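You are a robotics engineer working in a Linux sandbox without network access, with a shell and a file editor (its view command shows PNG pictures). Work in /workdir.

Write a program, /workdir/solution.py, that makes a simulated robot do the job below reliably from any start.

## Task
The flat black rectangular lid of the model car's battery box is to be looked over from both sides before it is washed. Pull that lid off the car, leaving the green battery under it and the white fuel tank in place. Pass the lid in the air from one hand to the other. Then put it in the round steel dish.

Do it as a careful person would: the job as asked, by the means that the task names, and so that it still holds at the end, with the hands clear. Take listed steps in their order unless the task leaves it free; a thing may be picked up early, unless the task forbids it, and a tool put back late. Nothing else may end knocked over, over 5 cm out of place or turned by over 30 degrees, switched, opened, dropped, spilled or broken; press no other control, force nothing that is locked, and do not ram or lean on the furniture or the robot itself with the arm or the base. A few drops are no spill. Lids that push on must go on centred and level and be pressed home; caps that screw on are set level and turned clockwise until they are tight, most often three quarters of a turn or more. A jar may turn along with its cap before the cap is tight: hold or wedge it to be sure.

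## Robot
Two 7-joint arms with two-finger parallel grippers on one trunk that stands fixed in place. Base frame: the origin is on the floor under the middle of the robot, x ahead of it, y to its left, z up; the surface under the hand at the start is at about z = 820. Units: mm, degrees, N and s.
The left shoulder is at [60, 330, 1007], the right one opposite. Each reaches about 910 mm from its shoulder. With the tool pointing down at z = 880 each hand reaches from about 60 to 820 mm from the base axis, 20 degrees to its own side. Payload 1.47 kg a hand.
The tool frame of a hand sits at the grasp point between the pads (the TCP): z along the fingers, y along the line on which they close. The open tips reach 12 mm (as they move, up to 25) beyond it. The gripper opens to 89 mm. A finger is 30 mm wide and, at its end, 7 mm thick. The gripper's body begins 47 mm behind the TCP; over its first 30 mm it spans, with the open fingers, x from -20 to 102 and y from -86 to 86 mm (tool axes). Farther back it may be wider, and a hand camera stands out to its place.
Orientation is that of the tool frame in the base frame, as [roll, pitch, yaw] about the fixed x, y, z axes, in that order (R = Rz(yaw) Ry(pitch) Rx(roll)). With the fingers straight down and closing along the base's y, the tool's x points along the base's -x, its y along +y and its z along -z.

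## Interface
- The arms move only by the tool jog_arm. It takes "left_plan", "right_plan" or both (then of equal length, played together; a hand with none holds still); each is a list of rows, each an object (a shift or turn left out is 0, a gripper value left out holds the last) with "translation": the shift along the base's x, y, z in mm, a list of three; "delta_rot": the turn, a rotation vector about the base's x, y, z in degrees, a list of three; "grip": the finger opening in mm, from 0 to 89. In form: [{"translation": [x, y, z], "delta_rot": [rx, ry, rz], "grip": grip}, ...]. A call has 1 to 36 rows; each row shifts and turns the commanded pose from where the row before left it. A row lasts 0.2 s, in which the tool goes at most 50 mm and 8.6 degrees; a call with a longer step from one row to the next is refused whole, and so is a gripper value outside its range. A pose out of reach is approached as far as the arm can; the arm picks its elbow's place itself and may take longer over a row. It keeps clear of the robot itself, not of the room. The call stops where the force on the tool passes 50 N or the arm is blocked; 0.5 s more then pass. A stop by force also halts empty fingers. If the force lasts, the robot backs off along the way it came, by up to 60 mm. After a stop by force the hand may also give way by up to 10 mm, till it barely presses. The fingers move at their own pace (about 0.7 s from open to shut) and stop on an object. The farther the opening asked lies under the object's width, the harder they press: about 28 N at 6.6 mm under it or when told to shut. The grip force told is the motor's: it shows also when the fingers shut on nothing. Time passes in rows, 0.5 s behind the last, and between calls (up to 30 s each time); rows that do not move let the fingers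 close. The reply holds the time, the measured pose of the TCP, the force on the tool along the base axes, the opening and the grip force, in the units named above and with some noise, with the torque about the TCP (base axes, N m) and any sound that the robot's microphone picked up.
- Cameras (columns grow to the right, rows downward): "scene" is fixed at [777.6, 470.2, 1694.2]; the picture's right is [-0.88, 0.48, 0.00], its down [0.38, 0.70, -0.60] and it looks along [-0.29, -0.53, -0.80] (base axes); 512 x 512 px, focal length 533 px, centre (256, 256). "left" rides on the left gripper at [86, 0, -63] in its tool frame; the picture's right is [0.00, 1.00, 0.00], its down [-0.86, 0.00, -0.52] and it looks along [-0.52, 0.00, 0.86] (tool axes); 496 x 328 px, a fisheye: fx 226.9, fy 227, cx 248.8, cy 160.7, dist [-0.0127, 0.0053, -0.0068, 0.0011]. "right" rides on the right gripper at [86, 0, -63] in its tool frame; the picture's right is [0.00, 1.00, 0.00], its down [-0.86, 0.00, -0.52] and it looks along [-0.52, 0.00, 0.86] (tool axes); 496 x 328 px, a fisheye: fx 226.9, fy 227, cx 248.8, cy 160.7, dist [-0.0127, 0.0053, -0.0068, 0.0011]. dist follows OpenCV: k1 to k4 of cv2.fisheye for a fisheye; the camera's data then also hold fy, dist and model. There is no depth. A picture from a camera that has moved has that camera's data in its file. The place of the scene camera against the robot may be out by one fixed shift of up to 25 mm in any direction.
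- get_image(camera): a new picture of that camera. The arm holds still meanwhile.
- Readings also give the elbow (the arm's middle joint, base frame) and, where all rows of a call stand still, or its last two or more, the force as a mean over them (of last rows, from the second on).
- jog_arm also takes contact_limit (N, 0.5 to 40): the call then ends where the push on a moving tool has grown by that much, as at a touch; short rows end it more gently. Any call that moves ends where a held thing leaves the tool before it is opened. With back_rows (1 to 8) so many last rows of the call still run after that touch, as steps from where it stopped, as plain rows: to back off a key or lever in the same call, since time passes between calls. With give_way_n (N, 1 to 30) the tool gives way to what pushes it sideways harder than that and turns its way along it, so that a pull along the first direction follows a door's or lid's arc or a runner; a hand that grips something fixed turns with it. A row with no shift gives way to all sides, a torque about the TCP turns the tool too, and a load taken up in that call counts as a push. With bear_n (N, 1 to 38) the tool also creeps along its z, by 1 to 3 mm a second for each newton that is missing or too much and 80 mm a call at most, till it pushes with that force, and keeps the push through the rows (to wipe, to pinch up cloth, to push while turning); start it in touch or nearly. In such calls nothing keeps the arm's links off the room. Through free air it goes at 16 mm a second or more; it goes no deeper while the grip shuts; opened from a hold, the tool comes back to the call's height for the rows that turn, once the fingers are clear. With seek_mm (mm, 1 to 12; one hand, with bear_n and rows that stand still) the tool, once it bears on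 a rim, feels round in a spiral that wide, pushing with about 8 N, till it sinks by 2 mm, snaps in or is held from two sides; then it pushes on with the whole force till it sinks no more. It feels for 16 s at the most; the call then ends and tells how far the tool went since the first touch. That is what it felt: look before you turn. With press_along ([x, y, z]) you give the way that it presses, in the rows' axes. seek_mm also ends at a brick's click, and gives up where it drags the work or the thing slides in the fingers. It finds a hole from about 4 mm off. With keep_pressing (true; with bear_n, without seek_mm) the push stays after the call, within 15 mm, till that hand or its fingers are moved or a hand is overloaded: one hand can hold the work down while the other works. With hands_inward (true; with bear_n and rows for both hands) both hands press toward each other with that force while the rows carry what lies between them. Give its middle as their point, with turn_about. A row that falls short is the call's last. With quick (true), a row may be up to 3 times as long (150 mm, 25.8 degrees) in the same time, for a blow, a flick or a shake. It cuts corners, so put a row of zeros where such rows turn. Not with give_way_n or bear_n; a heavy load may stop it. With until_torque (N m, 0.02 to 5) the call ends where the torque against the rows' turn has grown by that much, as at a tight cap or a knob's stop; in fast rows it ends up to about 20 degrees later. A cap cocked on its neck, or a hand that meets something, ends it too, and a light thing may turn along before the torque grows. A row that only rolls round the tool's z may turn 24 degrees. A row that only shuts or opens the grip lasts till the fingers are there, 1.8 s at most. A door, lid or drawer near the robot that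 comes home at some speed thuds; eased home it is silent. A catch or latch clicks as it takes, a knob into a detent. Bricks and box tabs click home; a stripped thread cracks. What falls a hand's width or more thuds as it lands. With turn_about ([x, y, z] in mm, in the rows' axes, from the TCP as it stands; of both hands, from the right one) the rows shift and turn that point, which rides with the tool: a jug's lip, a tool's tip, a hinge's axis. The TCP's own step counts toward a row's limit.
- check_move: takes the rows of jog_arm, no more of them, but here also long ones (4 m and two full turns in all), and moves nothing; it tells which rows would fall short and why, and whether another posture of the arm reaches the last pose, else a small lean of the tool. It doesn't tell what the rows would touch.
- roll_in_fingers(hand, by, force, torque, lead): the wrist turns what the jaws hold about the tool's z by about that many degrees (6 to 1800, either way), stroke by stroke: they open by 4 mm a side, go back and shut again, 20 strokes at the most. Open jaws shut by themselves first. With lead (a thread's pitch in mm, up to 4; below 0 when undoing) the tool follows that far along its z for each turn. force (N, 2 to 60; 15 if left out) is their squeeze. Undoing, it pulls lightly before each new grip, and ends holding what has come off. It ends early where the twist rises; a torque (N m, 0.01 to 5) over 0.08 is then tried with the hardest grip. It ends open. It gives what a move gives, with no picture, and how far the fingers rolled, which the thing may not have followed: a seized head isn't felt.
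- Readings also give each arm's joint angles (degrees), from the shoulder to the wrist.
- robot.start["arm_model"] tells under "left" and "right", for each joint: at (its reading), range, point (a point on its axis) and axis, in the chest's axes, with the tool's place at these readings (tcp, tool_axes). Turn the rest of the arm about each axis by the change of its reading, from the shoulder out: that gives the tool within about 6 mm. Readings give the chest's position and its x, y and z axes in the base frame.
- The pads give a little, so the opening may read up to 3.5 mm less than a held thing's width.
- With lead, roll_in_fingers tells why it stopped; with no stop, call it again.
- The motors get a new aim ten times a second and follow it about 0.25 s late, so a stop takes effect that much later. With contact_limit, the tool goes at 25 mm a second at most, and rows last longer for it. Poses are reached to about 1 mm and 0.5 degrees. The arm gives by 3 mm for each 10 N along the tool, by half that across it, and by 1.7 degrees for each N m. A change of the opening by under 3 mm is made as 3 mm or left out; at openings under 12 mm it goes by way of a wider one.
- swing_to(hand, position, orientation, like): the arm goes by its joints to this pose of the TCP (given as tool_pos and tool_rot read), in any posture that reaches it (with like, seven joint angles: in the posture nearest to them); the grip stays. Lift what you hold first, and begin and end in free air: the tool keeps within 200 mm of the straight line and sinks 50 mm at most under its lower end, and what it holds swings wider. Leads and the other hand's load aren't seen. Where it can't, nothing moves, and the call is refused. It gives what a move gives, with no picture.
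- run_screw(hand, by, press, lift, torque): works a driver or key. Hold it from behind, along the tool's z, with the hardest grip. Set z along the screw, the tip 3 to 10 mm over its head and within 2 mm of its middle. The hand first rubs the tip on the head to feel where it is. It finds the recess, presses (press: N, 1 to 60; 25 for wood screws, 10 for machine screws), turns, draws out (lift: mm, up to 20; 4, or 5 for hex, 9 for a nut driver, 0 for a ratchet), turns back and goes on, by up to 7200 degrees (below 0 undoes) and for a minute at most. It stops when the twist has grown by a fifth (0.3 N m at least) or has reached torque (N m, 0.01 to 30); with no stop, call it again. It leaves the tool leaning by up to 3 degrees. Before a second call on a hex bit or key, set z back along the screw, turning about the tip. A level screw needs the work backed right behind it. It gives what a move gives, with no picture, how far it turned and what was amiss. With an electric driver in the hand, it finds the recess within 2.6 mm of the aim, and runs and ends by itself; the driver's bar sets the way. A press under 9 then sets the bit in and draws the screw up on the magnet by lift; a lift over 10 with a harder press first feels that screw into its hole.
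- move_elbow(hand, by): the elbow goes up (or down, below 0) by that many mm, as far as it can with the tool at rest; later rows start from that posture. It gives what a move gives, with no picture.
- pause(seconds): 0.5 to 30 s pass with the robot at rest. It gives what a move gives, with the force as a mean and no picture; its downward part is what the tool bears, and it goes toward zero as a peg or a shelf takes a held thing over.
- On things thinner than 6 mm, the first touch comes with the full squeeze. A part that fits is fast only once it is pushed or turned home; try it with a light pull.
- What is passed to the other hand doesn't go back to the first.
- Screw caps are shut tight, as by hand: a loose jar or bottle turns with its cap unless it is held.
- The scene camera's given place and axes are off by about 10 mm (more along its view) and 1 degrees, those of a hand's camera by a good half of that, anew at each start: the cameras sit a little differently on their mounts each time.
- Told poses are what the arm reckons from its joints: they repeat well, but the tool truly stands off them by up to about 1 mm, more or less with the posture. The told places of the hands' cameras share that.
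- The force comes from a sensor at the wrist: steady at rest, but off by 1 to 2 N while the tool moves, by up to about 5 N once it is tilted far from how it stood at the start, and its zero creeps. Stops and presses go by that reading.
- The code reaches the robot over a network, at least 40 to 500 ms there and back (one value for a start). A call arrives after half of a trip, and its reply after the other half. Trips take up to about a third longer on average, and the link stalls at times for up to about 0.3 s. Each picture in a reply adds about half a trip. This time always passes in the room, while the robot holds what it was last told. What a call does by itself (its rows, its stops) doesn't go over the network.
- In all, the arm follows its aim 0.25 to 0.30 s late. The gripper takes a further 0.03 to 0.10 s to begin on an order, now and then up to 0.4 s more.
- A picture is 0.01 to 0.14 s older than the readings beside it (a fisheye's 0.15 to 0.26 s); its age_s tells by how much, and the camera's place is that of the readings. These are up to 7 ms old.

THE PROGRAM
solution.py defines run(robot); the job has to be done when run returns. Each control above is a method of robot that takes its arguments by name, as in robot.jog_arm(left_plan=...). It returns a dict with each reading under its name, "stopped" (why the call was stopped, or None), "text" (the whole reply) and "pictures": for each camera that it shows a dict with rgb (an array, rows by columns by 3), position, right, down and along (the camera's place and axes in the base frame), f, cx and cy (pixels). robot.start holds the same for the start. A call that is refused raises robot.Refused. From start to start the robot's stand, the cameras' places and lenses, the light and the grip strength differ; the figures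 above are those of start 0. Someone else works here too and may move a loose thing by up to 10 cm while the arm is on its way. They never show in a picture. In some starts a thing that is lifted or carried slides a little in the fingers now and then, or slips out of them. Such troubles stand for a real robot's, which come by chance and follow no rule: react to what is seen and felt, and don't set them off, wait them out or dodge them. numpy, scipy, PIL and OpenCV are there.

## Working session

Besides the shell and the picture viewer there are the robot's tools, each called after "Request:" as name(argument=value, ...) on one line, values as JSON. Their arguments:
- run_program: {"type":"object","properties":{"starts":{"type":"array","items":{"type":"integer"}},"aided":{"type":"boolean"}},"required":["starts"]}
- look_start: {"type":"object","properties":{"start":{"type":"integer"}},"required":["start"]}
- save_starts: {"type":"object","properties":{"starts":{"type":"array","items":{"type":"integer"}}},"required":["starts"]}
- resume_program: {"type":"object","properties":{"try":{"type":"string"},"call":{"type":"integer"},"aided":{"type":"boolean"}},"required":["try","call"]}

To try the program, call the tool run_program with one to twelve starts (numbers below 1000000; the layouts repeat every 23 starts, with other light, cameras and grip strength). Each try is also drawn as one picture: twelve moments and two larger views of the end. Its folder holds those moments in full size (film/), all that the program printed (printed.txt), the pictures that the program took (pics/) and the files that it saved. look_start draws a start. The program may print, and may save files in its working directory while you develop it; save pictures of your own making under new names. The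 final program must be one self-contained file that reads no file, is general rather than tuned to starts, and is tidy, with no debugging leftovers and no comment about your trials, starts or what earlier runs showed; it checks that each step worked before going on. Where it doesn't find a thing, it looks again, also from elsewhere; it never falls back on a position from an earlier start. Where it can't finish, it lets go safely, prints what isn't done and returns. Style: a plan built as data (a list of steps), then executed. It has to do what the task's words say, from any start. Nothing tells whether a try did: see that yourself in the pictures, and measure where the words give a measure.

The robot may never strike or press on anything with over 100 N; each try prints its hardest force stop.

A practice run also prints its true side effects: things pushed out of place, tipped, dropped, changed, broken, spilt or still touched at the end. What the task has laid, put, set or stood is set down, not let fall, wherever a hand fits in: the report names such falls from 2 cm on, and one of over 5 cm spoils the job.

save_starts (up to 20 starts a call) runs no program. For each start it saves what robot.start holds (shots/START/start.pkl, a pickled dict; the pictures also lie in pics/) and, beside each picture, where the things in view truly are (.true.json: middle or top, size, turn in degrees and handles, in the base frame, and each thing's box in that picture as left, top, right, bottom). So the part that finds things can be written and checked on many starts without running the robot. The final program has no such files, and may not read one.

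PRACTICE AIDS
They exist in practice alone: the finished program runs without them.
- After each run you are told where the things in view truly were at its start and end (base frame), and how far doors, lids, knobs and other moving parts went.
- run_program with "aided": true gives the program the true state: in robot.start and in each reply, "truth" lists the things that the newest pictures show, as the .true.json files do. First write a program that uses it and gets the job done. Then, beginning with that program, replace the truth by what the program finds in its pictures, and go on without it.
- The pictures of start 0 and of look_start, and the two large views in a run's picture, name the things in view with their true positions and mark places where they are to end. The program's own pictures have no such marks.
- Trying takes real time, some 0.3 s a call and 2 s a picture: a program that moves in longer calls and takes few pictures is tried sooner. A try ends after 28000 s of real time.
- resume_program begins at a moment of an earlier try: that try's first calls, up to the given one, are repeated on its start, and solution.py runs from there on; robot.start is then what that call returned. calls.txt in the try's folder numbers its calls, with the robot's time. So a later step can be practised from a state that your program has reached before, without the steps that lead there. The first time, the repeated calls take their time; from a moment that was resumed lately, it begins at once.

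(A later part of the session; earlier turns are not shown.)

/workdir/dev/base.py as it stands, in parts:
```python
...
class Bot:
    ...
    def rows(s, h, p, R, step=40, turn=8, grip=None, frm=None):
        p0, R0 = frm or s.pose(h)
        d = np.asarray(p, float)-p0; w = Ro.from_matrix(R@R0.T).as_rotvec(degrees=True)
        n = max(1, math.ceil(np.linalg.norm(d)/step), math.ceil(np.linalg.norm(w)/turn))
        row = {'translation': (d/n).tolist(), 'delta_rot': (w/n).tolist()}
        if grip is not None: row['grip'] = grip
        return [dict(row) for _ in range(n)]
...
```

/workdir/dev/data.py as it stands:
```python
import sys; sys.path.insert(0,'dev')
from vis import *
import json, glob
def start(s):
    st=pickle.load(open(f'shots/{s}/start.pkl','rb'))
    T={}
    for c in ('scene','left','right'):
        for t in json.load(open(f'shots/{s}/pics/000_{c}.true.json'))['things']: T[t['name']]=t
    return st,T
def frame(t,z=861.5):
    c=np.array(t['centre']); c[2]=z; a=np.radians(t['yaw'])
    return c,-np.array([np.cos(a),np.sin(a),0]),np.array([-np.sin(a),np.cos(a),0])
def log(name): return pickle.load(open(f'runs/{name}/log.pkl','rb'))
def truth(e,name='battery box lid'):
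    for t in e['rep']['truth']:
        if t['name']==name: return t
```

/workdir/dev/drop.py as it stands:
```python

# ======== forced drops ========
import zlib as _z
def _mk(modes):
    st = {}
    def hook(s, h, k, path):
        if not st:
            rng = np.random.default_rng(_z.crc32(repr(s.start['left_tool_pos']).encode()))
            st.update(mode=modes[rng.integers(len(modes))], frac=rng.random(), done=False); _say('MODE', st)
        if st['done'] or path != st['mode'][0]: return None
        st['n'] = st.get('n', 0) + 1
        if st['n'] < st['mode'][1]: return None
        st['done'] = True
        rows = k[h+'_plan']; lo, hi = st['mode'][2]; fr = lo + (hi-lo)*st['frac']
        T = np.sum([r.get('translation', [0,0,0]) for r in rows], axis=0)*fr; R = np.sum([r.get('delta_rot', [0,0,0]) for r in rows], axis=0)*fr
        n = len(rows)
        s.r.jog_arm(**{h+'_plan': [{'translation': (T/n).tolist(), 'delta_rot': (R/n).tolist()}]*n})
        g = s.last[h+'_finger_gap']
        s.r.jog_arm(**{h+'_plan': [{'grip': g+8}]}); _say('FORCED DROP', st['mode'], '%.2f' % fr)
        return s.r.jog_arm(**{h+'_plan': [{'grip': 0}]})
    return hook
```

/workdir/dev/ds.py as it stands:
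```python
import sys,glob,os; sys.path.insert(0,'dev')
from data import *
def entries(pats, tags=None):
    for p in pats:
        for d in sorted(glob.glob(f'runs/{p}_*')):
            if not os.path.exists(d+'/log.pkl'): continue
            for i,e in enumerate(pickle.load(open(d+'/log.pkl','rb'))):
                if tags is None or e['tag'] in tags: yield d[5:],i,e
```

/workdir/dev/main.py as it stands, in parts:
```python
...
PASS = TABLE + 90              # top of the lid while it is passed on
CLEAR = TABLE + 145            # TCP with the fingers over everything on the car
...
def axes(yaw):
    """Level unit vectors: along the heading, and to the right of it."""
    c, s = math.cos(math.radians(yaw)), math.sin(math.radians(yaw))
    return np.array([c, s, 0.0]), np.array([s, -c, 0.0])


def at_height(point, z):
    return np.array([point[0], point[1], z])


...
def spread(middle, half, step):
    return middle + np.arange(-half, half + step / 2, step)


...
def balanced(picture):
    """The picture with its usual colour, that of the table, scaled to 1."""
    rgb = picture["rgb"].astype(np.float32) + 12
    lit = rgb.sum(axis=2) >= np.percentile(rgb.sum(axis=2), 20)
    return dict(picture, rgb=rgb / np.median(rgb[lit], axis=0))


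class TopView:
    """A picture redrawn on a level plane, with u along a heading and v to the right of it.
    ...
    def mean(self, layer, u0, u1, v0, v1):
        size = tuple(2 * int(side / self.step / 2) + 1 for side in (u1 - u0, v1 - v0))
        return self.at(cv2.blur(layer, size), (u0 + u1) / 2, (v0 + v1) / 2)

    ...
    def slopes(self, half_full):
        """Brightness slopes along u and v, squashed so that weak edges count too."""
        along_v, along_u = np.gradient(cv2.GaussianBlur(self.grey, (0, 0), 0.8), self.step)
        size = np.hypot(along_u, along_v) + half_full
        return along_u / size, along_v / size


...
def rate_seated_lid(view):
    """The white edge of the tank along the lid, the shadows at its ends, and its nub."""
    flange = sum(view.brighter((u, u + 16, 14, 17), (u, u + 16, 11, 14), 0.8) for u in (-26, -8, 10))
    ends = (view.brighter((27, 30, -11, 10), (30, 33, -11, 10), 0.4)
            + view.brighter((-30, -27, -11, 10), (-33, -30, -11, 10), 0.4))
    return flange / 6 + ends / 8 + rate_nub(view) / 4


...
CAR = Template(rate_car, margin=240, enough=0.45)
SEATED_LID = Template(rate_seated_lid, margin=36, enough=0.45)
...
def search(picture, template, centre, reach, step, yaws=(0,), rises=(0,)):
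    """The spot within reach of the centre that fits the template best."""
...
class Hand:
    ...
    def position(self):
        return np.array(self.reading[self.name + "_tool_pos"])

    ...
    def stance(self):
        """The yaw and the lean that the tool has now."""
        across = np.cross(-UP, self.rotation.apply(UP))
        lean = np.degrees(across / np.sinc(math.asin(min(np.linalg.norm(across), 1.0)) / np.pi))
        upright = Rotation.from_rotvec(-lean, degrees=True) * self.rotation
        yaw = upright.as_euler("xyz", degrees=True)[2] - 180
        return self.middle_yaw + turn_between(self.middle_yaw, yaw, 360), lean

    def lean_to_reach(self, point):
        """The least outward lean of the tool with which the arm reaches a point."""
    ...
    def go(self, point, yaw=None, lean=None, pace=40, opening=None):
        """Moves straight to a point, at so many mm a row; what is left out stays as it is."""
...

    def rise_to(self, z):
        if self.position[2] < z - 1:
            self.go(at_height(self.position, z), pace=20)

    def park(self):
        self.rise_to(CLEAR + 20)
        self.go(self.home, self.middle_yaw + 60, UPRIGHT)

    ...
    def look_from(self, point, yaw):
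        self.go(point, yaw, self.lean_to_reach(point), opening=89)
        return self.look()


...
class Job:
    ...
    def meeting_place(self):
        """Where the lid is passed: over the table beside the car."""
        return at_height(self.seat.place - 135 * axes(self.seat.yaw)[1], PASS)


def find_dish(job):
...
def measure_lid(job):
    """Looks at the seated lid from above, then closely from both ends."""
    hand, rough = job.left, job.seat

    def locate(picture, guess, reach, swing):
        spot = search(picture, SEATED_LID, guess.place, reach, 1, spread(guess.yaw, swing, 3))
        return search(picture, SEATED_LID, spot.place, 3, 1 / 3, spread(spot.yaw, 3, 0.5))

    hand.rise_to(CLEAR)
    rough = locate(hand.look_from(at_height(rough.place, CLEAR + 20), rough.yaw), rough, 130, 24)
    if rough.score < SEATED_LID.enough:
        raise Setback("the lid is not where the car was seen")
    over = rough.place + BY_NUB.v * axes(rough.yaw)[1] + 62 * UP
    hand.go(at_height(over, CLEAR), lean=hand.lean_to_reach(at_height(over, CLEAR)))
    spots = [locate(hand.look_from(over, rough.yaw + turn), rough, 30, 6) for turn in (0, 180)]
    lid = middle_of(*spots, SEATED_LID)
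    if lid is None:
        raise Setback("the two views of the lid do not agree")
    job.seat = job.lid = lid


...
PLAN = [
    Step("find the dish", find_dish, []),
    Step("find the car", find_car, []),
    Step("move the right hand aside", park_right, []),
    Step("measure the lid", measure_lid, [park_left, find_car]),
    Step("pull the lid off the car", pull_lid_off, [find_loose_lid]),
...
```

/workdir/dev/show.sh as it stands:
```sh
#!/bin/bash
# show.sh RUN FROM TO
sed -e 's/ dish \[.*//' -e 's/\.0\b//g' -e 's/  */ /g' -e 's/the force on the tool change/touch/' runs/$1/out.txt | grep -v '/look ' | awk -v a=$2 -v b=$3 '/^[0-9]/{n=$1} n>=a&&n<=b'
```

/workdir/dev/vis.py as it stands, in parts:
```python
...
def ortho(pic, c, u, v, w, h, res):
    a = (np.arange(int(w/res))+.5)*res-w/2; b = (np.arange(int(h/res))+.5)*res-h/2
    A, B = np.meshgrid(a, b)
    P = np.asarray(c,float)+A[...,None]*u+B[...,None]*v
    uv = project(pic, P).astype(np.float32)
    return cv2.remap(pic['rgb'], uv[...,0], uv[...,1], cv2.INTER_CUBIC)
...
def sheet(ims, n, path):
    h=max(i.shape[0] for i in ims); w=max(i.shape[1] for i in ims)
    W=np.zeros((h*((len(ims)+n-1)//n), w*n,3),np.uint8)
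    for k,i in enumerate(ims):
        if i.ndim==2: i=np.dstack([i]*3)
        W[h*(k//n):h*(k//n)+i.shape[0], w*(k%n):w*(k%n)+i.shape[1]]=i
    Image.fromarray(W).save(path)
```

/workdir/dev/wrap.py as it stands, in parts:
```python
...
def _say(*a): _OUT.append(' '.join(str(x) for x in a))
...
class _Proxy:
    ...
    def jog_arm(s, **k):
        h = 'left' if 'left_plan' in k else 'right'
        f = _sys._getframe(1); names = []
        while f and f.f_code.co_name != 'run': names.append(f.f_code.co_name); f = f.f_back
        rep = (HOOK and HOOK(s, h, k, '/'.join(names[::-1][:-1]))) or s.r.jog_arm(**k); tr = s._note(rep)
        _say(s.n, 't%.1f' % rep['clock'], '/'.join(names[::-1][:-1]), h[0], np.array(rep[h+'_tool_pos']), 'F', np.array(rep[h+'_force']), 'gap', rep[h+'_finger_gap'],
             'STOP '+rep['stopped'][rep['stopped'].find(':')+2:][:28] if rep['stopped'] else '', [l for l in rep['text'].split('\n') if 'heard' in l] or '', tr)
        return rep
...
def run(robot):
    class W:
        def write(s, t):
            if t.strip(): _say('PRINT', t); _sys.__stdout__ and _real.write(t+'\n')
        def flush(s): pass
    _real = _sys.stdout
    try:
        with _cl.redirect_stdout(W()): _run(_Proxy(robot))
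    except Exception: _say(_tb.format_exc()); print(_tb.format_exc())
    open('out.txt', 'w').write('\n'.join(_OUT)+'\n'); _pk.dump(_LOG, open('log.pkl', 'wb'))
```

```bash
cd /workdir && for s in 0 1 3; do echo == $s; dev/show.sh 016_start$s 26 300 | grep -v -e 'see finger' -e 'see nub' -e 'find_loose_lid/' | cut -c1-170 | sed 's/pick_lid_up\/take_from_above/T/; s/Trying to offer the lid to the right hand//' | head -48; done
```

```text
== 0
26 t57.4 offer_lid/carry/go l [598.1 36.1 900.6] F [ 0.1 0.2 -0.1] gap 0 lid [578, -2, 824] -74 167
27 t59 offer_lid/carry/go/play/check_hold/release l [598.1 36.1 900.6] F [-0.1 0.2 -0.1] gap 38.9 lid [578, -2, 824] -74 167
PRINT : the lid left the left hand
 see loose_lid pic 5 0.15 [577.7 8.9 852. ] 104
 see loose_lid pic 6 0.21 [568.9 9.6 852. ] 104
 see loose_lid pic 7 0.37 [576.5 -7.9 844. ] 105
 see loose_lid pic 8 0.06 [575. 3.7 848. ] 101
 see loose_lid pic 9 0.09 [577.5 2.4 852. ] 104
 see loose_lid pic 10 0.19 [576.5 16.7 852. ] 100
 see loose_lid pic 11 0.37 [576.6 -7.9 844. ] 105
 see loose_lid pic 12 0.13 [575.2 3.5 848. ] 103
 see loose_lid pic 13 0.17 [684.7 78. 828. ] 124
 see loose_lid pic 14 0.09 [684.1 85.2 824. ] 124
 see loose_lid pic 15 0.22 [687.5 76.7 832. ] 128
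PRINT : the lid is not to be seen
 see loose_lid pic 16 0.16 [575. 3.1 840. ] 104
 see loose_lid pic 17 0.31 [576.9 -8.7 844. ] 106
 see loose_lid pic 18 0.17 [575. 3.1 848. ] 104
 CHOICE sides Spot(score=np.float64(0.8978939354419708), place=array([575.9, -2.8, 846. ]), yaw=105) est z 846
72 t160.7 T/go l [571.1 14.8 890.7] F [0. 0.1 0.5] gap 38.9 lid [578, -2, 824] -74 167
73 t166.9 T/feel l [571. 15.1 859.2] F [0.1 0.1 0.2] gap 38.9 lid [578, -2, 824] -74 167
74 t168.5 T/take l [570.9 15.1 859.4] F [-0.1 0.1 0. ] gap 0 lid [578, -2, 824] -74 167
75 t170.2 T/take l [570.9 15.1 859.4] F [-0.1 0.1 0.1] gap 38.9 lid [578, -2, 824] -74 167
PRINT : the left fingers shut to 0 mm, which is not the lid
 see loose_lid pic 19 0.21 [575.5 7.4 852. ] 104
 see loose_lid pic 20 0.29 [576.3 -8.4 844. ] 106
 see loose_lid pic 21 0.14 [575.6 3.8 848. ] 103
 see loose_lid pic 22 0.30 [566.7 8.1 852. ] 104
 see loose_lid pic 23 0.29 [576.2 -8.3 844. ] 105
 see loose_lid pic 24 0.15 [574.3 2.5 848. ] 102
 CHOICE sides Spot(score=np.float64(0.5045822560787201), place=array([575.2, -2.9, 846. ]), yaw=283.5) est z 846
96 t222.2 T/go l [579. -20.5 890.5] F [0.2 0.9 0.9] gap 38.3 lid [578, -2, 824] -74 167
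97 t228.5 T/feel l [578.9 -21.1 859.4] F [0.2 0.4 0.4] gap 38.3 lid [578, -2, 824] -74 167
98 t230.1 T/take l [578.9 -21.1 859.6] F [0.4 0.4 0.3] gap 0 lid [578, -2, 824] -75 167
99 t231.8 T/take l [578.9 -21. 859.6] F [0. 0.6 0.5] gap 38.9 lid [578, -2, 824] -75 167
PRINT : the left fingers shut to 0 mm, which is not the lid
 see loose_lid pic 25 0.10 [562.6 -14.3 864. ] 104
 see loose_lid pic 26 0.27 [559.6 -10.1 852. ] 100
 see loose_lid pic 27 0.08 [578.6 0.5 848. ] 104
 see loose_lid pic 28 0.33 [569.8 -7.3 848. ] 105
 see loose_lid pic 29 0.01 [565.5 -18.1 852. ] 112
 see loose_lid pic 30 0.34 [566.5 -1.6 852. ] 104
 see loose_lid pic 31 0.10 [579.5 0.9 848. ] 104
 see loose_lid pic 32 0.38 [570.7 -6.2 844. ] 106
 see loose_lid pic 33 0.17 [682.3 70.2 864. ] 124
 see loose_lid pic 34 0.23 [691.7 76.3 868. ] 123
 see loose_lid pic 35 0.18 [689.1 71.4 856. ] 124
 CHOICE sides Spot(score=np.float64(0.5050881803035736), place=array([690.4, 73.8, 862. ]), yaw=123.5) est z 862
== 1
26 t49.1 offer_lid/carry/go l [673.8 103.8 901.7] F [0. 0.2 0.3] gap 0 lid [688, 73, 853] -45 15
27 t50.5 offer_lid/carry/go/play/check_hold/release l [673.8 103.8 901.7] F [0.3 0.4 0.2] gap 38.9 lid [688, 73, 853] -45 15
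PRINT : the lid left the left hand
 see loose_lid pic 5 0.23 [717.1 103.1 828. ] 124
 see loose_lid pic 6 -0.06 [722.4 118.2 816. ] 123
 see loose_lid pic 7 0.13 [735.6 130.4 816. ] 122
 see loose_lid pic 8 0.17 [614.3 174.1 864. ] 124
 see loose_lid pic 9 0.21 [622.6 170.8 864. ] 120
 see loose_lid pic 10 0.09 [610.7 169.3 856. ] 123
 see loose_lid pic 11 0.31 [684.2 75.9 852. ] 136
 see loose_lid pic 12 0.49 [691. 72.8 852. ] 134
 see loose_lid pic 13 0.45 [683.8 72.4 844. ] 137
 CHOICE nub Spot(score=0.7, place=array([688.2, 71.4, 848. ]), yaw=135.5) est z 848
57 t114.2 T/go l [670.6 74.9 892.3] F [0. 0.2 0.5] gap 17.2 lid [688, 73, 853] -45 15
58 t117.9 T/feel l [671.2 75.7 879.2] F [-0.1 0.4 0.8] gap 17.2 STOP touch lid [688, 75, 853] -45 0
59 t119.3 T/take l [671.3 75.7 879.3] F [0.4 0.4 0.7] gap 7.1 lid [687, 74, 854] -44 1
60 t121 pick_lid_up/feel l [670.8 74.9 899.9] F [-0.3 -0.1 -0.1] gap 0 STOP the held thing left the tool lid [683, 61, 847] -39 35
61 t122.1 pick_lid_up/feel/play/check_hold/release l [670.9 74.9 900.1] F [-0.1 0.4 0.2] gap 16.8 lid [683, 61, 847] -39 35
PRINT : the lid left the left hand
 see loose_lid pic 14 0.16 [744. 119.4 852. ] 124
 see loose_lid pic 15 0.19 [741.6 129.5 852. ] 123
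 see loose_lid pic 16 0.16 [733.2 127.9 848. ] 127
 CHOICE sides Spot(score=np.float64(0.5231460630893707), place=array([737.4, 128.7, 850. ]), yaw=305) est z 850
73 t149.2 T/go l [745. 119.5 912.9] F [ 0.1 -0.1 0.4] gap 38.9 lid [683, 61, 847] -39 35
PRINT : the left hand did not get where it should (None)
PRINT : the left hand did not get where it should (None)
PRINT : the left hand did not get where it should (None)
PRINT : the left hand did not get where it should (None)
PRINT : the left hand did not get where it should (None)
PRINT : the left hand did not get where it should (None)
 see loose_lid pic 17 0.31 [734.5 140.5 840. ] 128
 see loose_lid pic 18 0.18 [727.6 126.8 828. ] 123
 see loose_lid pic 19 0.39 [720.9 105.5 828. ] 122
 CHOICE pull Spot(score=np.float64(-0.03131173551082611), place=array([724.8, 114. , 862.5]), yaw=122.5) est z 828
90 t182 pull_lid_off/take_from_above/go l [709.4 122.2 907.3] F [-0.1 0.1 0.3] gap 16.8 lid [683, 61, 847] -39 35
91 t186.6 pull_lid_off/take_from_above/feel l [709.3 121.9 889.1] F [-0.1 0.1 0.9] gap 16.8 STOP touch lid [683, 61, 847] -39 35
92 t187.8 pull_lid_off/take_from_above/take l [709.2 121.9 889. ] F [0.1 0.3 0.4] gap 0 lid [683, 61, 847] -39 35
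93 t188.9 pull_lid_off/take_from_above/take l [709.2 121.8 889.1] F [0.2 0.4 0.3] gap 16.8 lid [683, 61, 847] -39 35
PRINT : the left fingers shut to 0 mm, which is not the lid
 see loose_lid pic 20 0.12 [781.4 153.4 852. ] 124
 see loose_lid pic 21 0.10 [735.1 126.2 864. ] 124
 see loose_lid pic 22 0.23 [758.6 23.9 828. ] 124
 see loose_lid pic 23 0.13 [759.2 38.8 816. ] 129
 see loose_lid pic 24 0.36 [755.2 26.8 820. ] 121
 see loose_lid pic 25 0.16 [753.3 254.6 864. ] 124
 see loose_lid pic 26 0.19 [756.7 264. 852. ] 121
 see loose_lid pic 27 0.11 [750.5 257.8 876. ] 122
 see loose_lid pic 28 0.08 [898.2 103.6 852. ] 56
== 3
26 t46.9 offer_lid/carry/go l [634.4 60.5 896.4] F [0.3 0.2 0.4] gap 0 lid [640, 41, 860] -62 28
27 t48.2 offer_lid/carry/go/play/check_hold/release l [634.4 60.5 896.4] F [0.1 0.3 0.4] gap 38.9 lid [640, 41, 860] -62 28
PRINT : the lid left the left hand
 see loose_lid pic 5 0.16 [691.1 72.4 852. ] 120
 see loose_lid pic 6 0.15 [698.9 78.3 856. ] 123
 see loose_lid pic 7 0.16 [689.7 73.2 860. ] 121
 CHOICE nub Spot(score=0.7, place=array([696.4, 75. , 858. ]), yaw=302) est z 858
39 t73.1 T/go l [712.4 68.3 904.1] F [-0.8 0.4 2.1] gap 17.2 lid [640, 41, 859] -62 28
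40 t74.5 T/feel l [712.6 67.8 903.9] F [-0.4 0.2 1.4] gap 17.2 STOP touch lid [640, 41, 859] -62 27
41 t75.5 T/take l [710.5 64.8 903.9] F [-3.4 -2.8 1.1] gap 5.6 lid [640, 40, 859] -62 27
42 t76.9 pick_lid_up/feel l [712.2 67.3 903.9] F [2.4 1. 0.5] gap 5.6 STOP touch lid [639, 40, 859] -62 22
43 t77.9 pick_lid_up/release l [711.8 67.8 904.3] F [0.4 0.2 0.6] gap 16.8 lid [639, 40, 858] -62 22
PRINT : what the fingers hold does not come up
PRINT : the left hand did not get where it should (None)
PRINT : the left hand did not get where it should (None)
PRINT : the left hand did not get where it should (None)
 see loose_lid pic 8 0.21 [642.5 36.1 852. ] 120
 see loose_lid pic 9 0.02 [642.5 48. 860. ] 118
 see loose_lid pic 10 0.38 [641.5 36.4 852. ] 118
 see loose_lid pic 11 0.32 [640.9 35.6 852. ] 116
 see loose_lid pic 12 0.06 [642.5 47.6 860. ] 118
 see loose_lid pic 13 0.40 [640.9 35.6 856. ] 118
 see loose_lid pic 14 0.27 [641.5 29.8 864. ] 120
 see loose_lid pic 15 0.02 [638.7 44.4 864. ] 120
 see loose_lid pic 16 0.39 [640.7 35.8 856. ] 118
 see loose_lid pic 17 0.18 [695.8 73.8 864. ] 120
 see loose_lid pic 18 0.19 [689.9 80.7 856. ] 126
 see loose_lid pic 19 0.28 [694.7 70.4 856. ] 125
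 CHOICE sides Spot(score=np.float64(0.530744343996048), place=array([692.3, 75.6, 856. ]), yaw=125.5) est z 856
85 t163.2 T/go l [682.4 89.8 903.1] F [ 0.5 -0.9 1.9] gap 38.9 lid [639, 40, 858] -62 22
86 t164.6 T/feel l [682.5 89.6 903. ] F [-0.3 -1. 1.7] gap 38.9 STOP touch lid [639, 40, 858] -62 22
87 t165.8 T/take l [682. 89.8 902.3] F [ 0. -0.5 0.2] gap 0 lid [639, 40, 858] -62 22
88 t167.1 T/take l [681.9 89.6 903.1] F [ 0.2 -1.4 2.1] gap 38.9 lid [639, 40, 858] -62 22
PRINT : the left fingers shut to 0 mm, which is not the lid
 see loose_lid pic 20 0.09 [714.8 69. 828. ] 124
 see loose_lid pic 21 0.16 [635.5 41.7 852. ] 116
 see loose_lid pic 22 0.34 [645.2 39.8 852. ] 118
 see loose_lid pic 23 0.12 [636.4 44.5 860. ] 118
 see loose_lid pic 24 0.09 [709. -11.5 840. ] 128
 see loose_lid pic 25 0.20 [788.3 187.3 828. ] 128
 see loose_lid pic 26 0.21 [784.7 204.8 832. ] 127
 see loose_lid pic 27 0.34 [776.9 194.6 832. ] 126
 CHOICE sides Spot(score=np.float64(0.5539501905441284), place=array([780.8, 199.7, 828. ]), yaw=306.5) est z 832
115 t219.9 T/go l [784.3 193.1 919.8] F [ 0.5 -0.5 0.4] gap 39.3 lid [639, 40, 858] -62 22
PRINT : the left hand did not get where it should (None)
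PRINT : the left hand did not get where it should (None)
PRINT : the left hand did not get where it should (None)
PRINT : the left hand did not get where it should (None)
```

```bash
cd /workdir && python3 - <<'E'
import sys; sys.path.insert(0,'dev')
from ds import *
sel={'016_start0':[5,6,7],'016_start1':[11,12,13],'016_start3':[8,9,10],'016_start2':[8,9,10]}
ims=[]
for n,ii in sel.items():
    L=log(n)
    for i in ii:
        ims.append(gam(L[i]['pic']['rgb'],0.6))
sheet(ims,3,'view/a.png')
E
```

```text
(no output)
```

View /workdir/view/a.png

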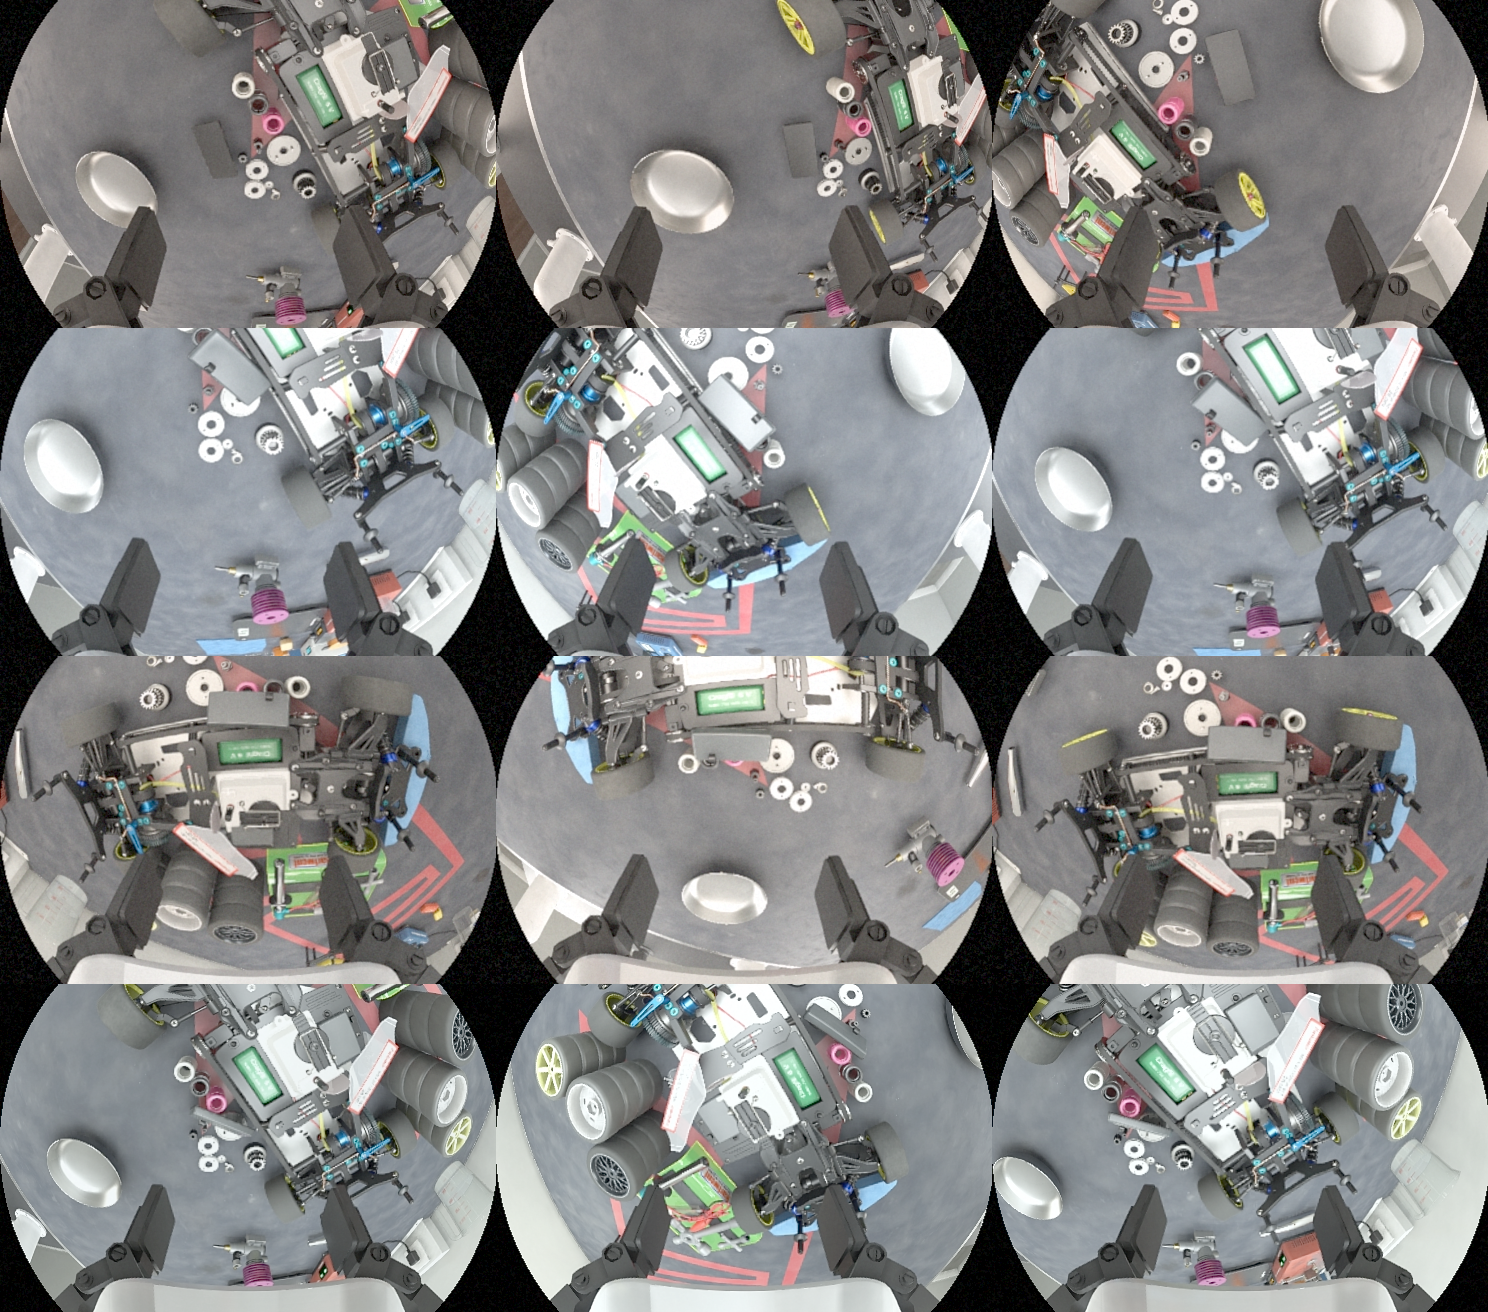

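```bash
cd /workdir && python3 - <<'E'
import sys; sys.path.insert(0,'dev')
from ds import *
sel={'016_start0':[5,6,7,13,14],'016_start1':[11,12,13,14,16],'016_start3':[5,8,9,10,11],'016_start2':[8,9,10,11,12],'016_start4':[5,6,7,8,9],'016_start5':[5,6,7,8,9],'016_start6':[5,6,7,8,9]}
ims=[]
for n,ii in sel.items():
    L=log(n)
    for i in ii:
        t=truth(L[i]); c=np.array(t['centre'])
        im=ortho(L[i]['pic'],c,np.array([1,0,0]),np.array([0,-1,0]),110,100,0.42)
        im=np.clip(im*(110/np.median(im)),0,255).astype(np.uint8)
        cv2.putText(im,f"{n[9:]}/{i} t{t['tilt']}",(2,14),0,0.5,(255,255,0),1); ims.append(im)
sheet(ims,5,'view/a.png')
E
```

```text
(no output)
```

View /workdir/view/a.png

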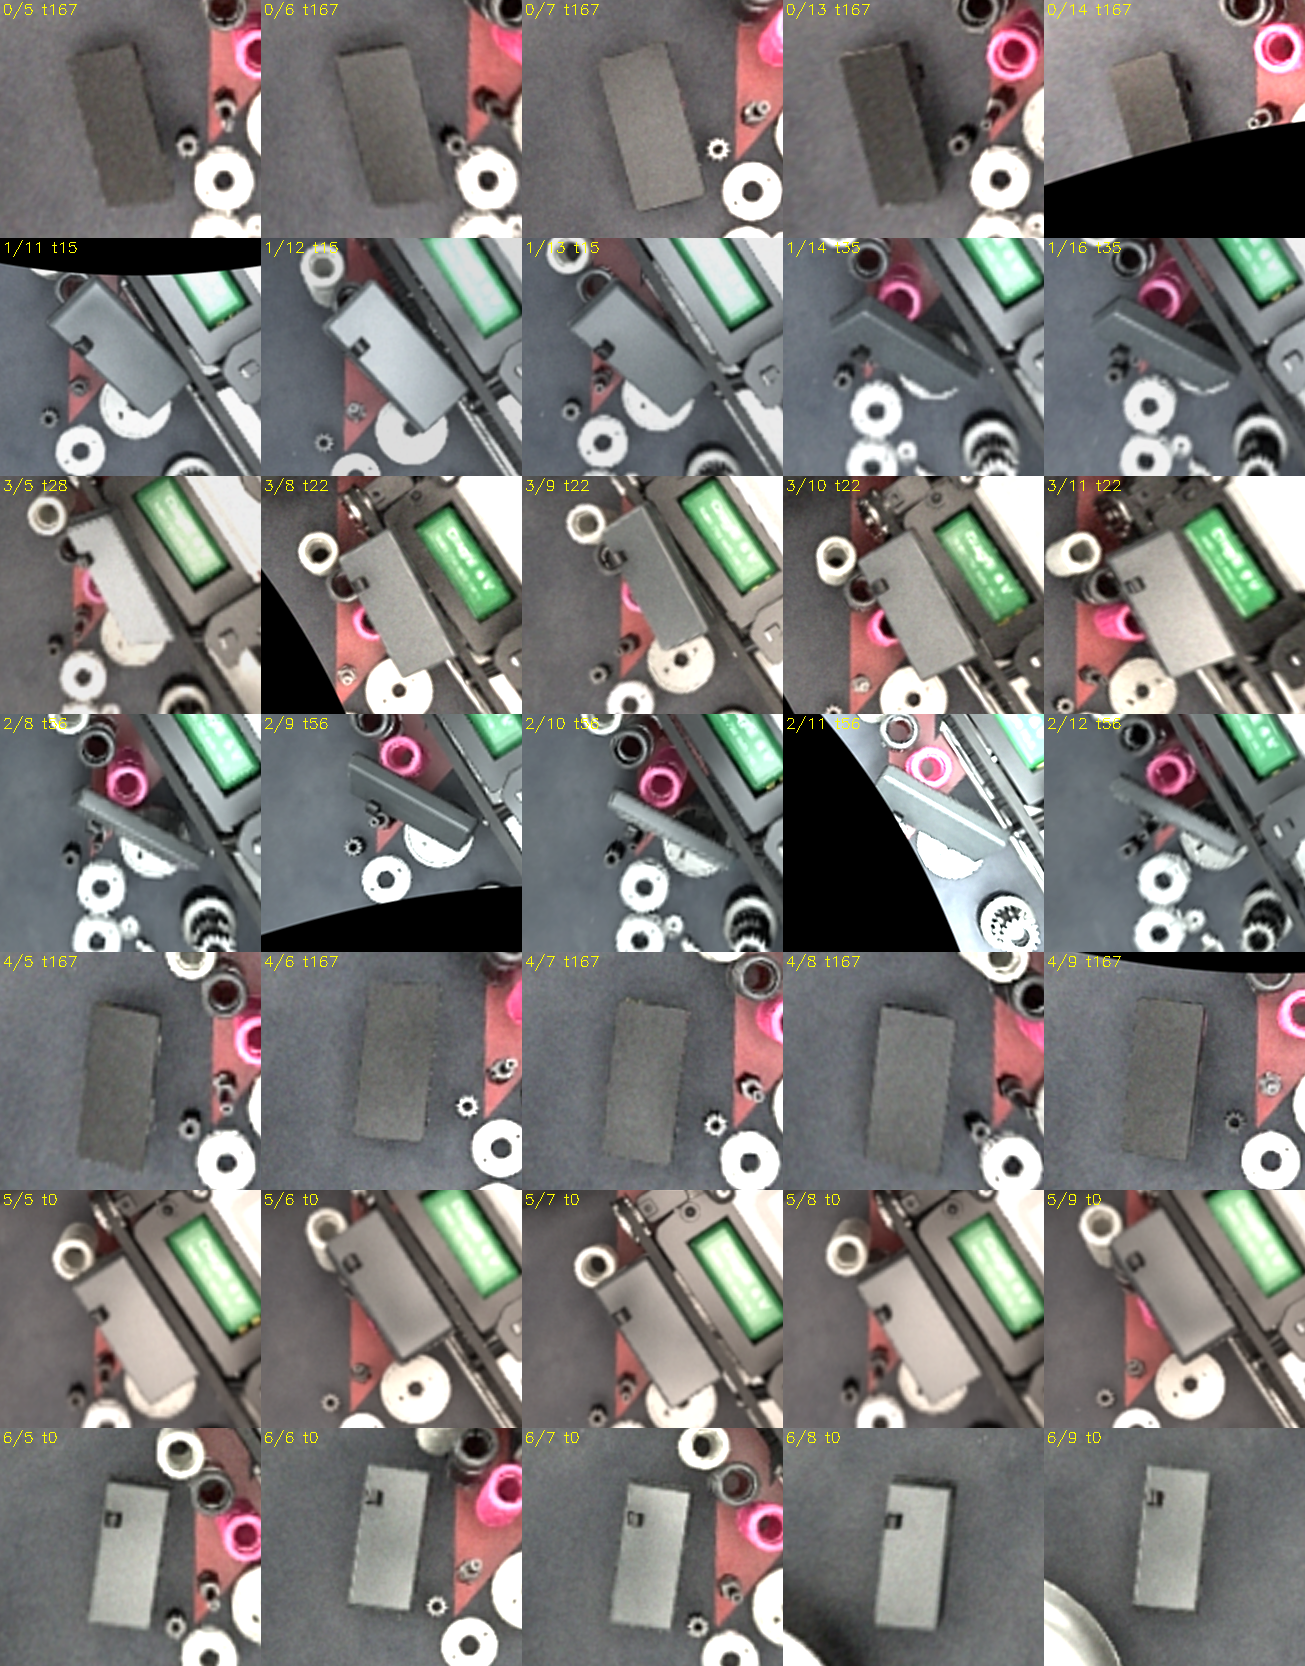

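```bash
cd /workdir && cat > dev/t_high.py <<'E'
import sys; sys.path.insert(0,'dev')
from ds import *
import main as M, time
seen=set()
for n,i,e in entries(['012','013','014','016']):
    if n in seen or e['tag'] not in('high','look_from'): continue
    seen.add(n); t=truth(e); c,u,v=frame(t); p=M.balanced(e['pic'])
    t0=time.time()
    car=M.search(p,M.CAR,c+[13,-22,0],130,4,M.spread(120,24,3))
    a=M.search(p,M.SEATED_LID,car.place,25,1,M.spread(car.yaw,12,3))
    b=M.search(p,M.SEATED_LID,c+[13,-22,0],130,1,M.spread(120,24,3))
    print(f'{n:12s} car {car.score:.2f} du {(car.place-c)@u:5.1f} dv {(car.place-c)@v:5.1f} yaw {car.yaw:.0f} | lid {a.score:.2f} {(a.place-c)@u:5.1f} {(a.place-c)@v:5.1f} {a.yaw:.0f} | free {b.score:.2f} {(b.place-c)@u:5.1f} {(b.place-c)@v:5.1f}')
E
python3 dev/t_high.py
```

```text
012_start14  car 0.58 du -12.7 dv -16.4 yaw 120 | lid 0.70   6.3   2.6 123 | free 0.71   6.5   1.9
012_start15  car 0.55 du -37.5 dv  -0.5 yaw 126 | lid 0.55 -12.5   9.5 123 | free 0.70 -10.5   8.9
012_start16  car 0.64 du -17.8 dv  -5.5 yaw 126 | lid 0.86   2.2   2.5 123 | free 0.86   2.5   2.9
012_start17  car 0.64 du -17.5 dv -13.1 yaw 123 | lid 0.80   3.5   3.9 123 | free 0.80   3.5   3.9
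012_start18  car 0.74 du  -9.5 dv  -5.1 yaw 123 | lid 0.75   0.5   7.9 123 | free 0.75   0.5   7.9
012_start23  car 0.62 du -29.5 dv  -5.1 yaw 123 | lid 0.85  -6.5   3.9 123 | free 0.85  -6.5   3.9
012_start26  car 0.62 du -16.1 dv -28.6 yaw 120 | lid 0.75  -2.1  -6.6 123 | free 0.76  -2.5  -7.1
012_start29  car 0.57 du -25.7 dv  -5.1 yaw 126 | lid 0.75  -0.3   2.6 126 | free 0.81   0.5   2.9
013_start19  car 0.63 du -14.0 dv  -9.7 yaw 126 | lid 0.81   2.0   3.3 123 | free 0.82   2.5   2.9
013_start20  car 0.69 du -17.5 dv  -9.1 yaw 123 | lid 0.73  -3.5   8.9 123 | free 0.73  -3.5   8.9
014_start10  car 0.54 du -22.0 dv  -9.3 yaw 126 | lid 0.73   0.0   3.7 123 | free 0.73   0.5   3.9
014_start21  car 0.73 du  -5.5 dv  -1.1 yaw 123 | lid 0.76   5.5   8.9 123 | free 0.76   5.5   8.9
014_start22  car 0.58 du -20.7 dv -16.8 yaw 120 | lid 0.67   0.3   1.2 123 | free 0.68   0.5   0.9
014_start24  car 0.59 du -17.5 dv -17.1 yaw 123 | lid 0.79   2.5   0.9 123 | free 0.79   2.5   0.9
014_start25  car 0.62 du -20.3 dv -24.8 yaw 120 | lid 0.81  -0.3  -5.8 123 | free 0.80  -0.5  -6.1
014_start27  car 0.51 du -25.5 dv -21.1 yaw 123 | lid 0.61  -2.5  -5.1 123 | free 0.61  -2.5  -5.1
014_start28  car 0.59 du -33.5 dv -21.1 yaw 123 | lid 0.70  -8.5  -0.1 123 | free 0.70  -8.5  -0.1
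014_start30  car 0.67 du -13.1 dv  -8.4 yaw 120 | lid 0.82   0.9   1.6 123 | free 0.82   1.5   1.9
014_start31  car 0.66 du -17.5 dv -13.1 yaw 123 | lid 0.80   2.5   3.9 123 | free 0.80   2.5   3.9
014_start32  car 0.58 du -21.5 dv -13.1 yaw 123 | lid 0.72  -0.5   3.9 123 | free 0.72  -0.5   3.9
014_start33  car 0.66 du -17.5 dv -13.1 yaw 123 | lid 0.78   1.5   3.9 123 | free 0.78   1.5   3.9
014_start7   car 0.70 du  -9.5 dv  -5.1 yaw 123 | lid 0.85   6.5   4.9 123 | free 0.85   6.5   4.9
016_start0   car 0.68 du -13.1 dv  -8.4 yaw 120 | lid 0.86  -2.1   1.6 123 | free 0.84  -2.5   1.9
016_start1   car 0.55 du -22.4 dv -17.3 yaw 126 | lid 0.64  -1.4   3.7 123 | free 0.64  -1.5   3.9
016_start2   car 0.55 du -24.7 dv -17.1 yaw 120 | lid 0.60   0.3   0.9 123 | free 0.65 -155.5 -16.3
016_start3   car 0.59 du -29.5 dv  -1.1 yaw 123 | lid 0.75  -4.5   4.9 123 | free 0.75  -4.5   4.9
016_start4   car 0.69 du -17.5 dv  -5.1 yaw 123 | lid 0.84   3.5   3.9 123 | free 0.84   3.5   3.9
016_start5   car 0.66 du -13.5 dv  -9.1 yaw 123 | lid 0.81   8.5  -0.1 123 | free 0.81   8.5  -0.1
016_start6   car 0.64 du -17.5 dv  -9.1 yaw 123 | lid 0.85   3.5  -0.1 123 | free 0.85   3.5  -0.1
016_start8   car 0.64 du -20.5 dv -20.8 yaw 120 | lid 0.74  -2.5   0.2 123 | free 0.75  -2.5   0.9
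```

```bash
cd /workdir && cat > dev/t_seat.py <<'E'
import sys; sys.path.insert(0,'dev')
from ds import *
import main as M, collections
def r1(view): return M.rate_seated_lid(view)
def r2(view):
    busy=np.hypot(*view.slopes(0.05))
    return M.rate_seated_lid(view)-view.mean(busy,-26,8,-9,9)+0.15
def r3(view):
    busy=np.hypot(*view.slopes(0.1))
    return M.rate_seated_lid(view)-view.mean(busy,-26,8,-9,9)
cnt=collections.Counter(); R=[]
for n,i,e in entries(['012','013','014','016']):
    if e['tag'] not in('high','low123','low303','look_from') or cnt[n]>=3: continue
    cnt[n]+=1; t=truth(e); c,u,v=frame(t); p=M.balanced(e['pic'])
    row=[]
    for r in (r1,r2,r3):
        tr=fa=-1
        for yaw in (117,120,123,126,129):
            V=M.TopView(p,c,yaw,160,36,1); s=r(V); d=np.linalg.norm(V.places-c,axis=-1)
            tr=max(tr,s[d<16].max()); fa=max(fa,s[d>25].max())
        row+=[tr,fa]
    R.append([cnt[n]]+row)
R=np.array(R)
for k in (1,2,3):
    A=R[R[:,0]==k][:,1:]
    print(k,'min true',A[:,0::2].min(0),'max false',A[:,1::2].max(0),'min margin',(A[:,0::2]-A[:,1::2]).min(0),'med true',np.median(A[:,0::2],0))
E
python3 dev/t_seat.py
```

```text
1 min true [0.58 0.53 0.47] max false [0.72 0.64 0.51] min margin [-0.07  0.06  0.09] med true [0.77 0.79 0.71]
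2 min true [0.62 0.65 0.55] max false [0.75 0.67 0.55] min margin [-0.05  0.12  0.14] med true [0.82 0.86 0.76]
3 min true [0.57 0.43 0.35] max false [0.75 0.5  0.43] min margin [-0.17 -0.07 -0.05] med true [0.83 0.84 0.76]
```

```bash
cd /workdir && sed -e 's/M.TopView(p,c,yaw,160,36,1)/M.TopView(p,c-20*u-12*v,yaw,55,36,1)/' -e 's/d>25/d>20/' dev/t_seat.py > dev/t_seat2.py && python3 dev/t_seat2.py | head -1
python3 - <<'E'
s=open('/workdir/dev/main.py').read()
def rep(a,b,n=1):
    global s
    assert s.count(a)==n,(a,s.count(a))
    s=s.replace(a,b)
rep('''    hand, rough = job.left, job.seat

''','''    hand = job.left

''')
rep('''    rough = locate(hand.look_from(at_height(rough.place, CLEAR + 20), rough.yaw), rough, 130, 24)
    if rough.score < SEATED_LID.enough:
''','''    picture = hand.look_from(at_height(job.seat.place, CLEAR + 20), job.seat.yaw)
    car = search(picture, CAR, job.seat.place, 130, 4, spread(job.seat.yaw, 24, 3))
    rough = locate(picture, car, 40, 12)
    if rough.score < SEATED_LID.enough:
''')
rep('''    def rise_to(self, z):
        if self.position[2] < z - 1:
            self.go(at_height(self.position, z), pace=20)
''','''    def rise_to(self, z):
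        """Goes straight up, leaning no less than now and as much as the reach needs."""
        if self.position[2] < z - 1:
            top = at_height(self.position, z)
            self.go(top, lean=max(self.stance()[1], self.lean_to_reach(top), key=np.linalg.norm), pace=20)
''')
rep('''        """Where the lid is passed: over the table beside the car."""
        return at_height(self.seat.place - 135 * axes(self.seat.yaw)[1], PASS)
''','''        """Where the lid is passed: over the table beside the car."""
        u, v = axes(self.seat.yaw)
        return at_height(self.seat.place + 35 * u - 135 * v, PASS)
''')
open('/workdir/dev/main.py','w').write(s)
E
cat > dev/collect.py <<'E'

# ======== collect views of the dropped lid ========
class _Enough(Exception): pass
def _collect(job):
    hand = job.hand
    if hand.grip: return
    if hand is job.left: job.right.park()
    hand.rise_to(CLEAR)
    heading = hand.middle_yaw + (120 if hand.stance()[0] > hand.middle_yaw else -120)
    centre = hand.lid
    _LOG.append({'tag': 'lost', 'lid': hand.lid, 'seat': tuple(job.seat), 'cam': hand.name})
    for yaw in (heading, heading+180):
        u, v = axes(yaw)
        for a, b in ((46, 45), (46, -45), (-14, 0)):
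            hand.look_from(at_height(centre + a*u + b*v, CLEAR), yaw)
        centre = np.array(job.robot.T['battery box lid']['centre'])
    raise _Enough()
for _s in PLAN:
    for _i, _a in enumerate(_s.remedy):
        if _a is find_loose_lid: _s.remedy[_i] = _collect
E
python3 - <<'E'
p='/workdir/dev/drop.py'
w=open(p).read()
i=w.index("        n = len(rows)")
w=w[:i]+'''        n = max(1, round(len(rows)*fr)); g = s.last[h+'_finger_gap']
        if st['moving']:
            new = [dict(r) for r in rows[:n+1]]; new[max(n-2, 0)]['grip'] = g+8
            s.r.jog_arm(**{h+'_plan': new})
        else:
            s.r.jog_arm(**{h+'_plan': [{'translation': (T/len(rows)).tolist(), 'delta_rot': (R/len(rows)).tolist()}]*len(rows)})
            s.r.jog_arm(**{h+'_plan': [{'grip': g+8}]})
        _say('FORCED DROP', st['mode'], '%.2f' % fr, st['moving'])
        return s.r.jog_arm(**{h+'_plan': [{'grip': 0}]})
    return hook
'''
w=w.replace("frac=rng.random(), done=False","frac=rng.random(), moving=rng.random() < .5, done=False")
open(p,'w').write(w)
p='/workdir/dev/wrap.py'
w=open(p).read()
w=w.replace("except Exception: _say(_tb.format_exc()); print(_tb.format_exc())","except Exception as e: _say(_tb.format_exc()); print(_tb.format_exc() if type(e).__name__ != '_Enough' else '')")
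open(p,'w').write(w)
E
cat dev/main.py dev/wrap.py dev/drop.py dev/collect.py > solution.py; echo "HOOK = _mk([('offer_lid/carry/go', 1, (0.05, 0.7))]*3+[('bring_over_dish/carry/go', 1, (0.0, 0.9))])" >> solution.py; python3 -c "import solution"
```

```text
1 min true [0.58 0.53 0.47] max false [0.72 0.48 0.37] min margin [-0.06  0.12  0.16] med true [0.77 0.79 0.71]
```

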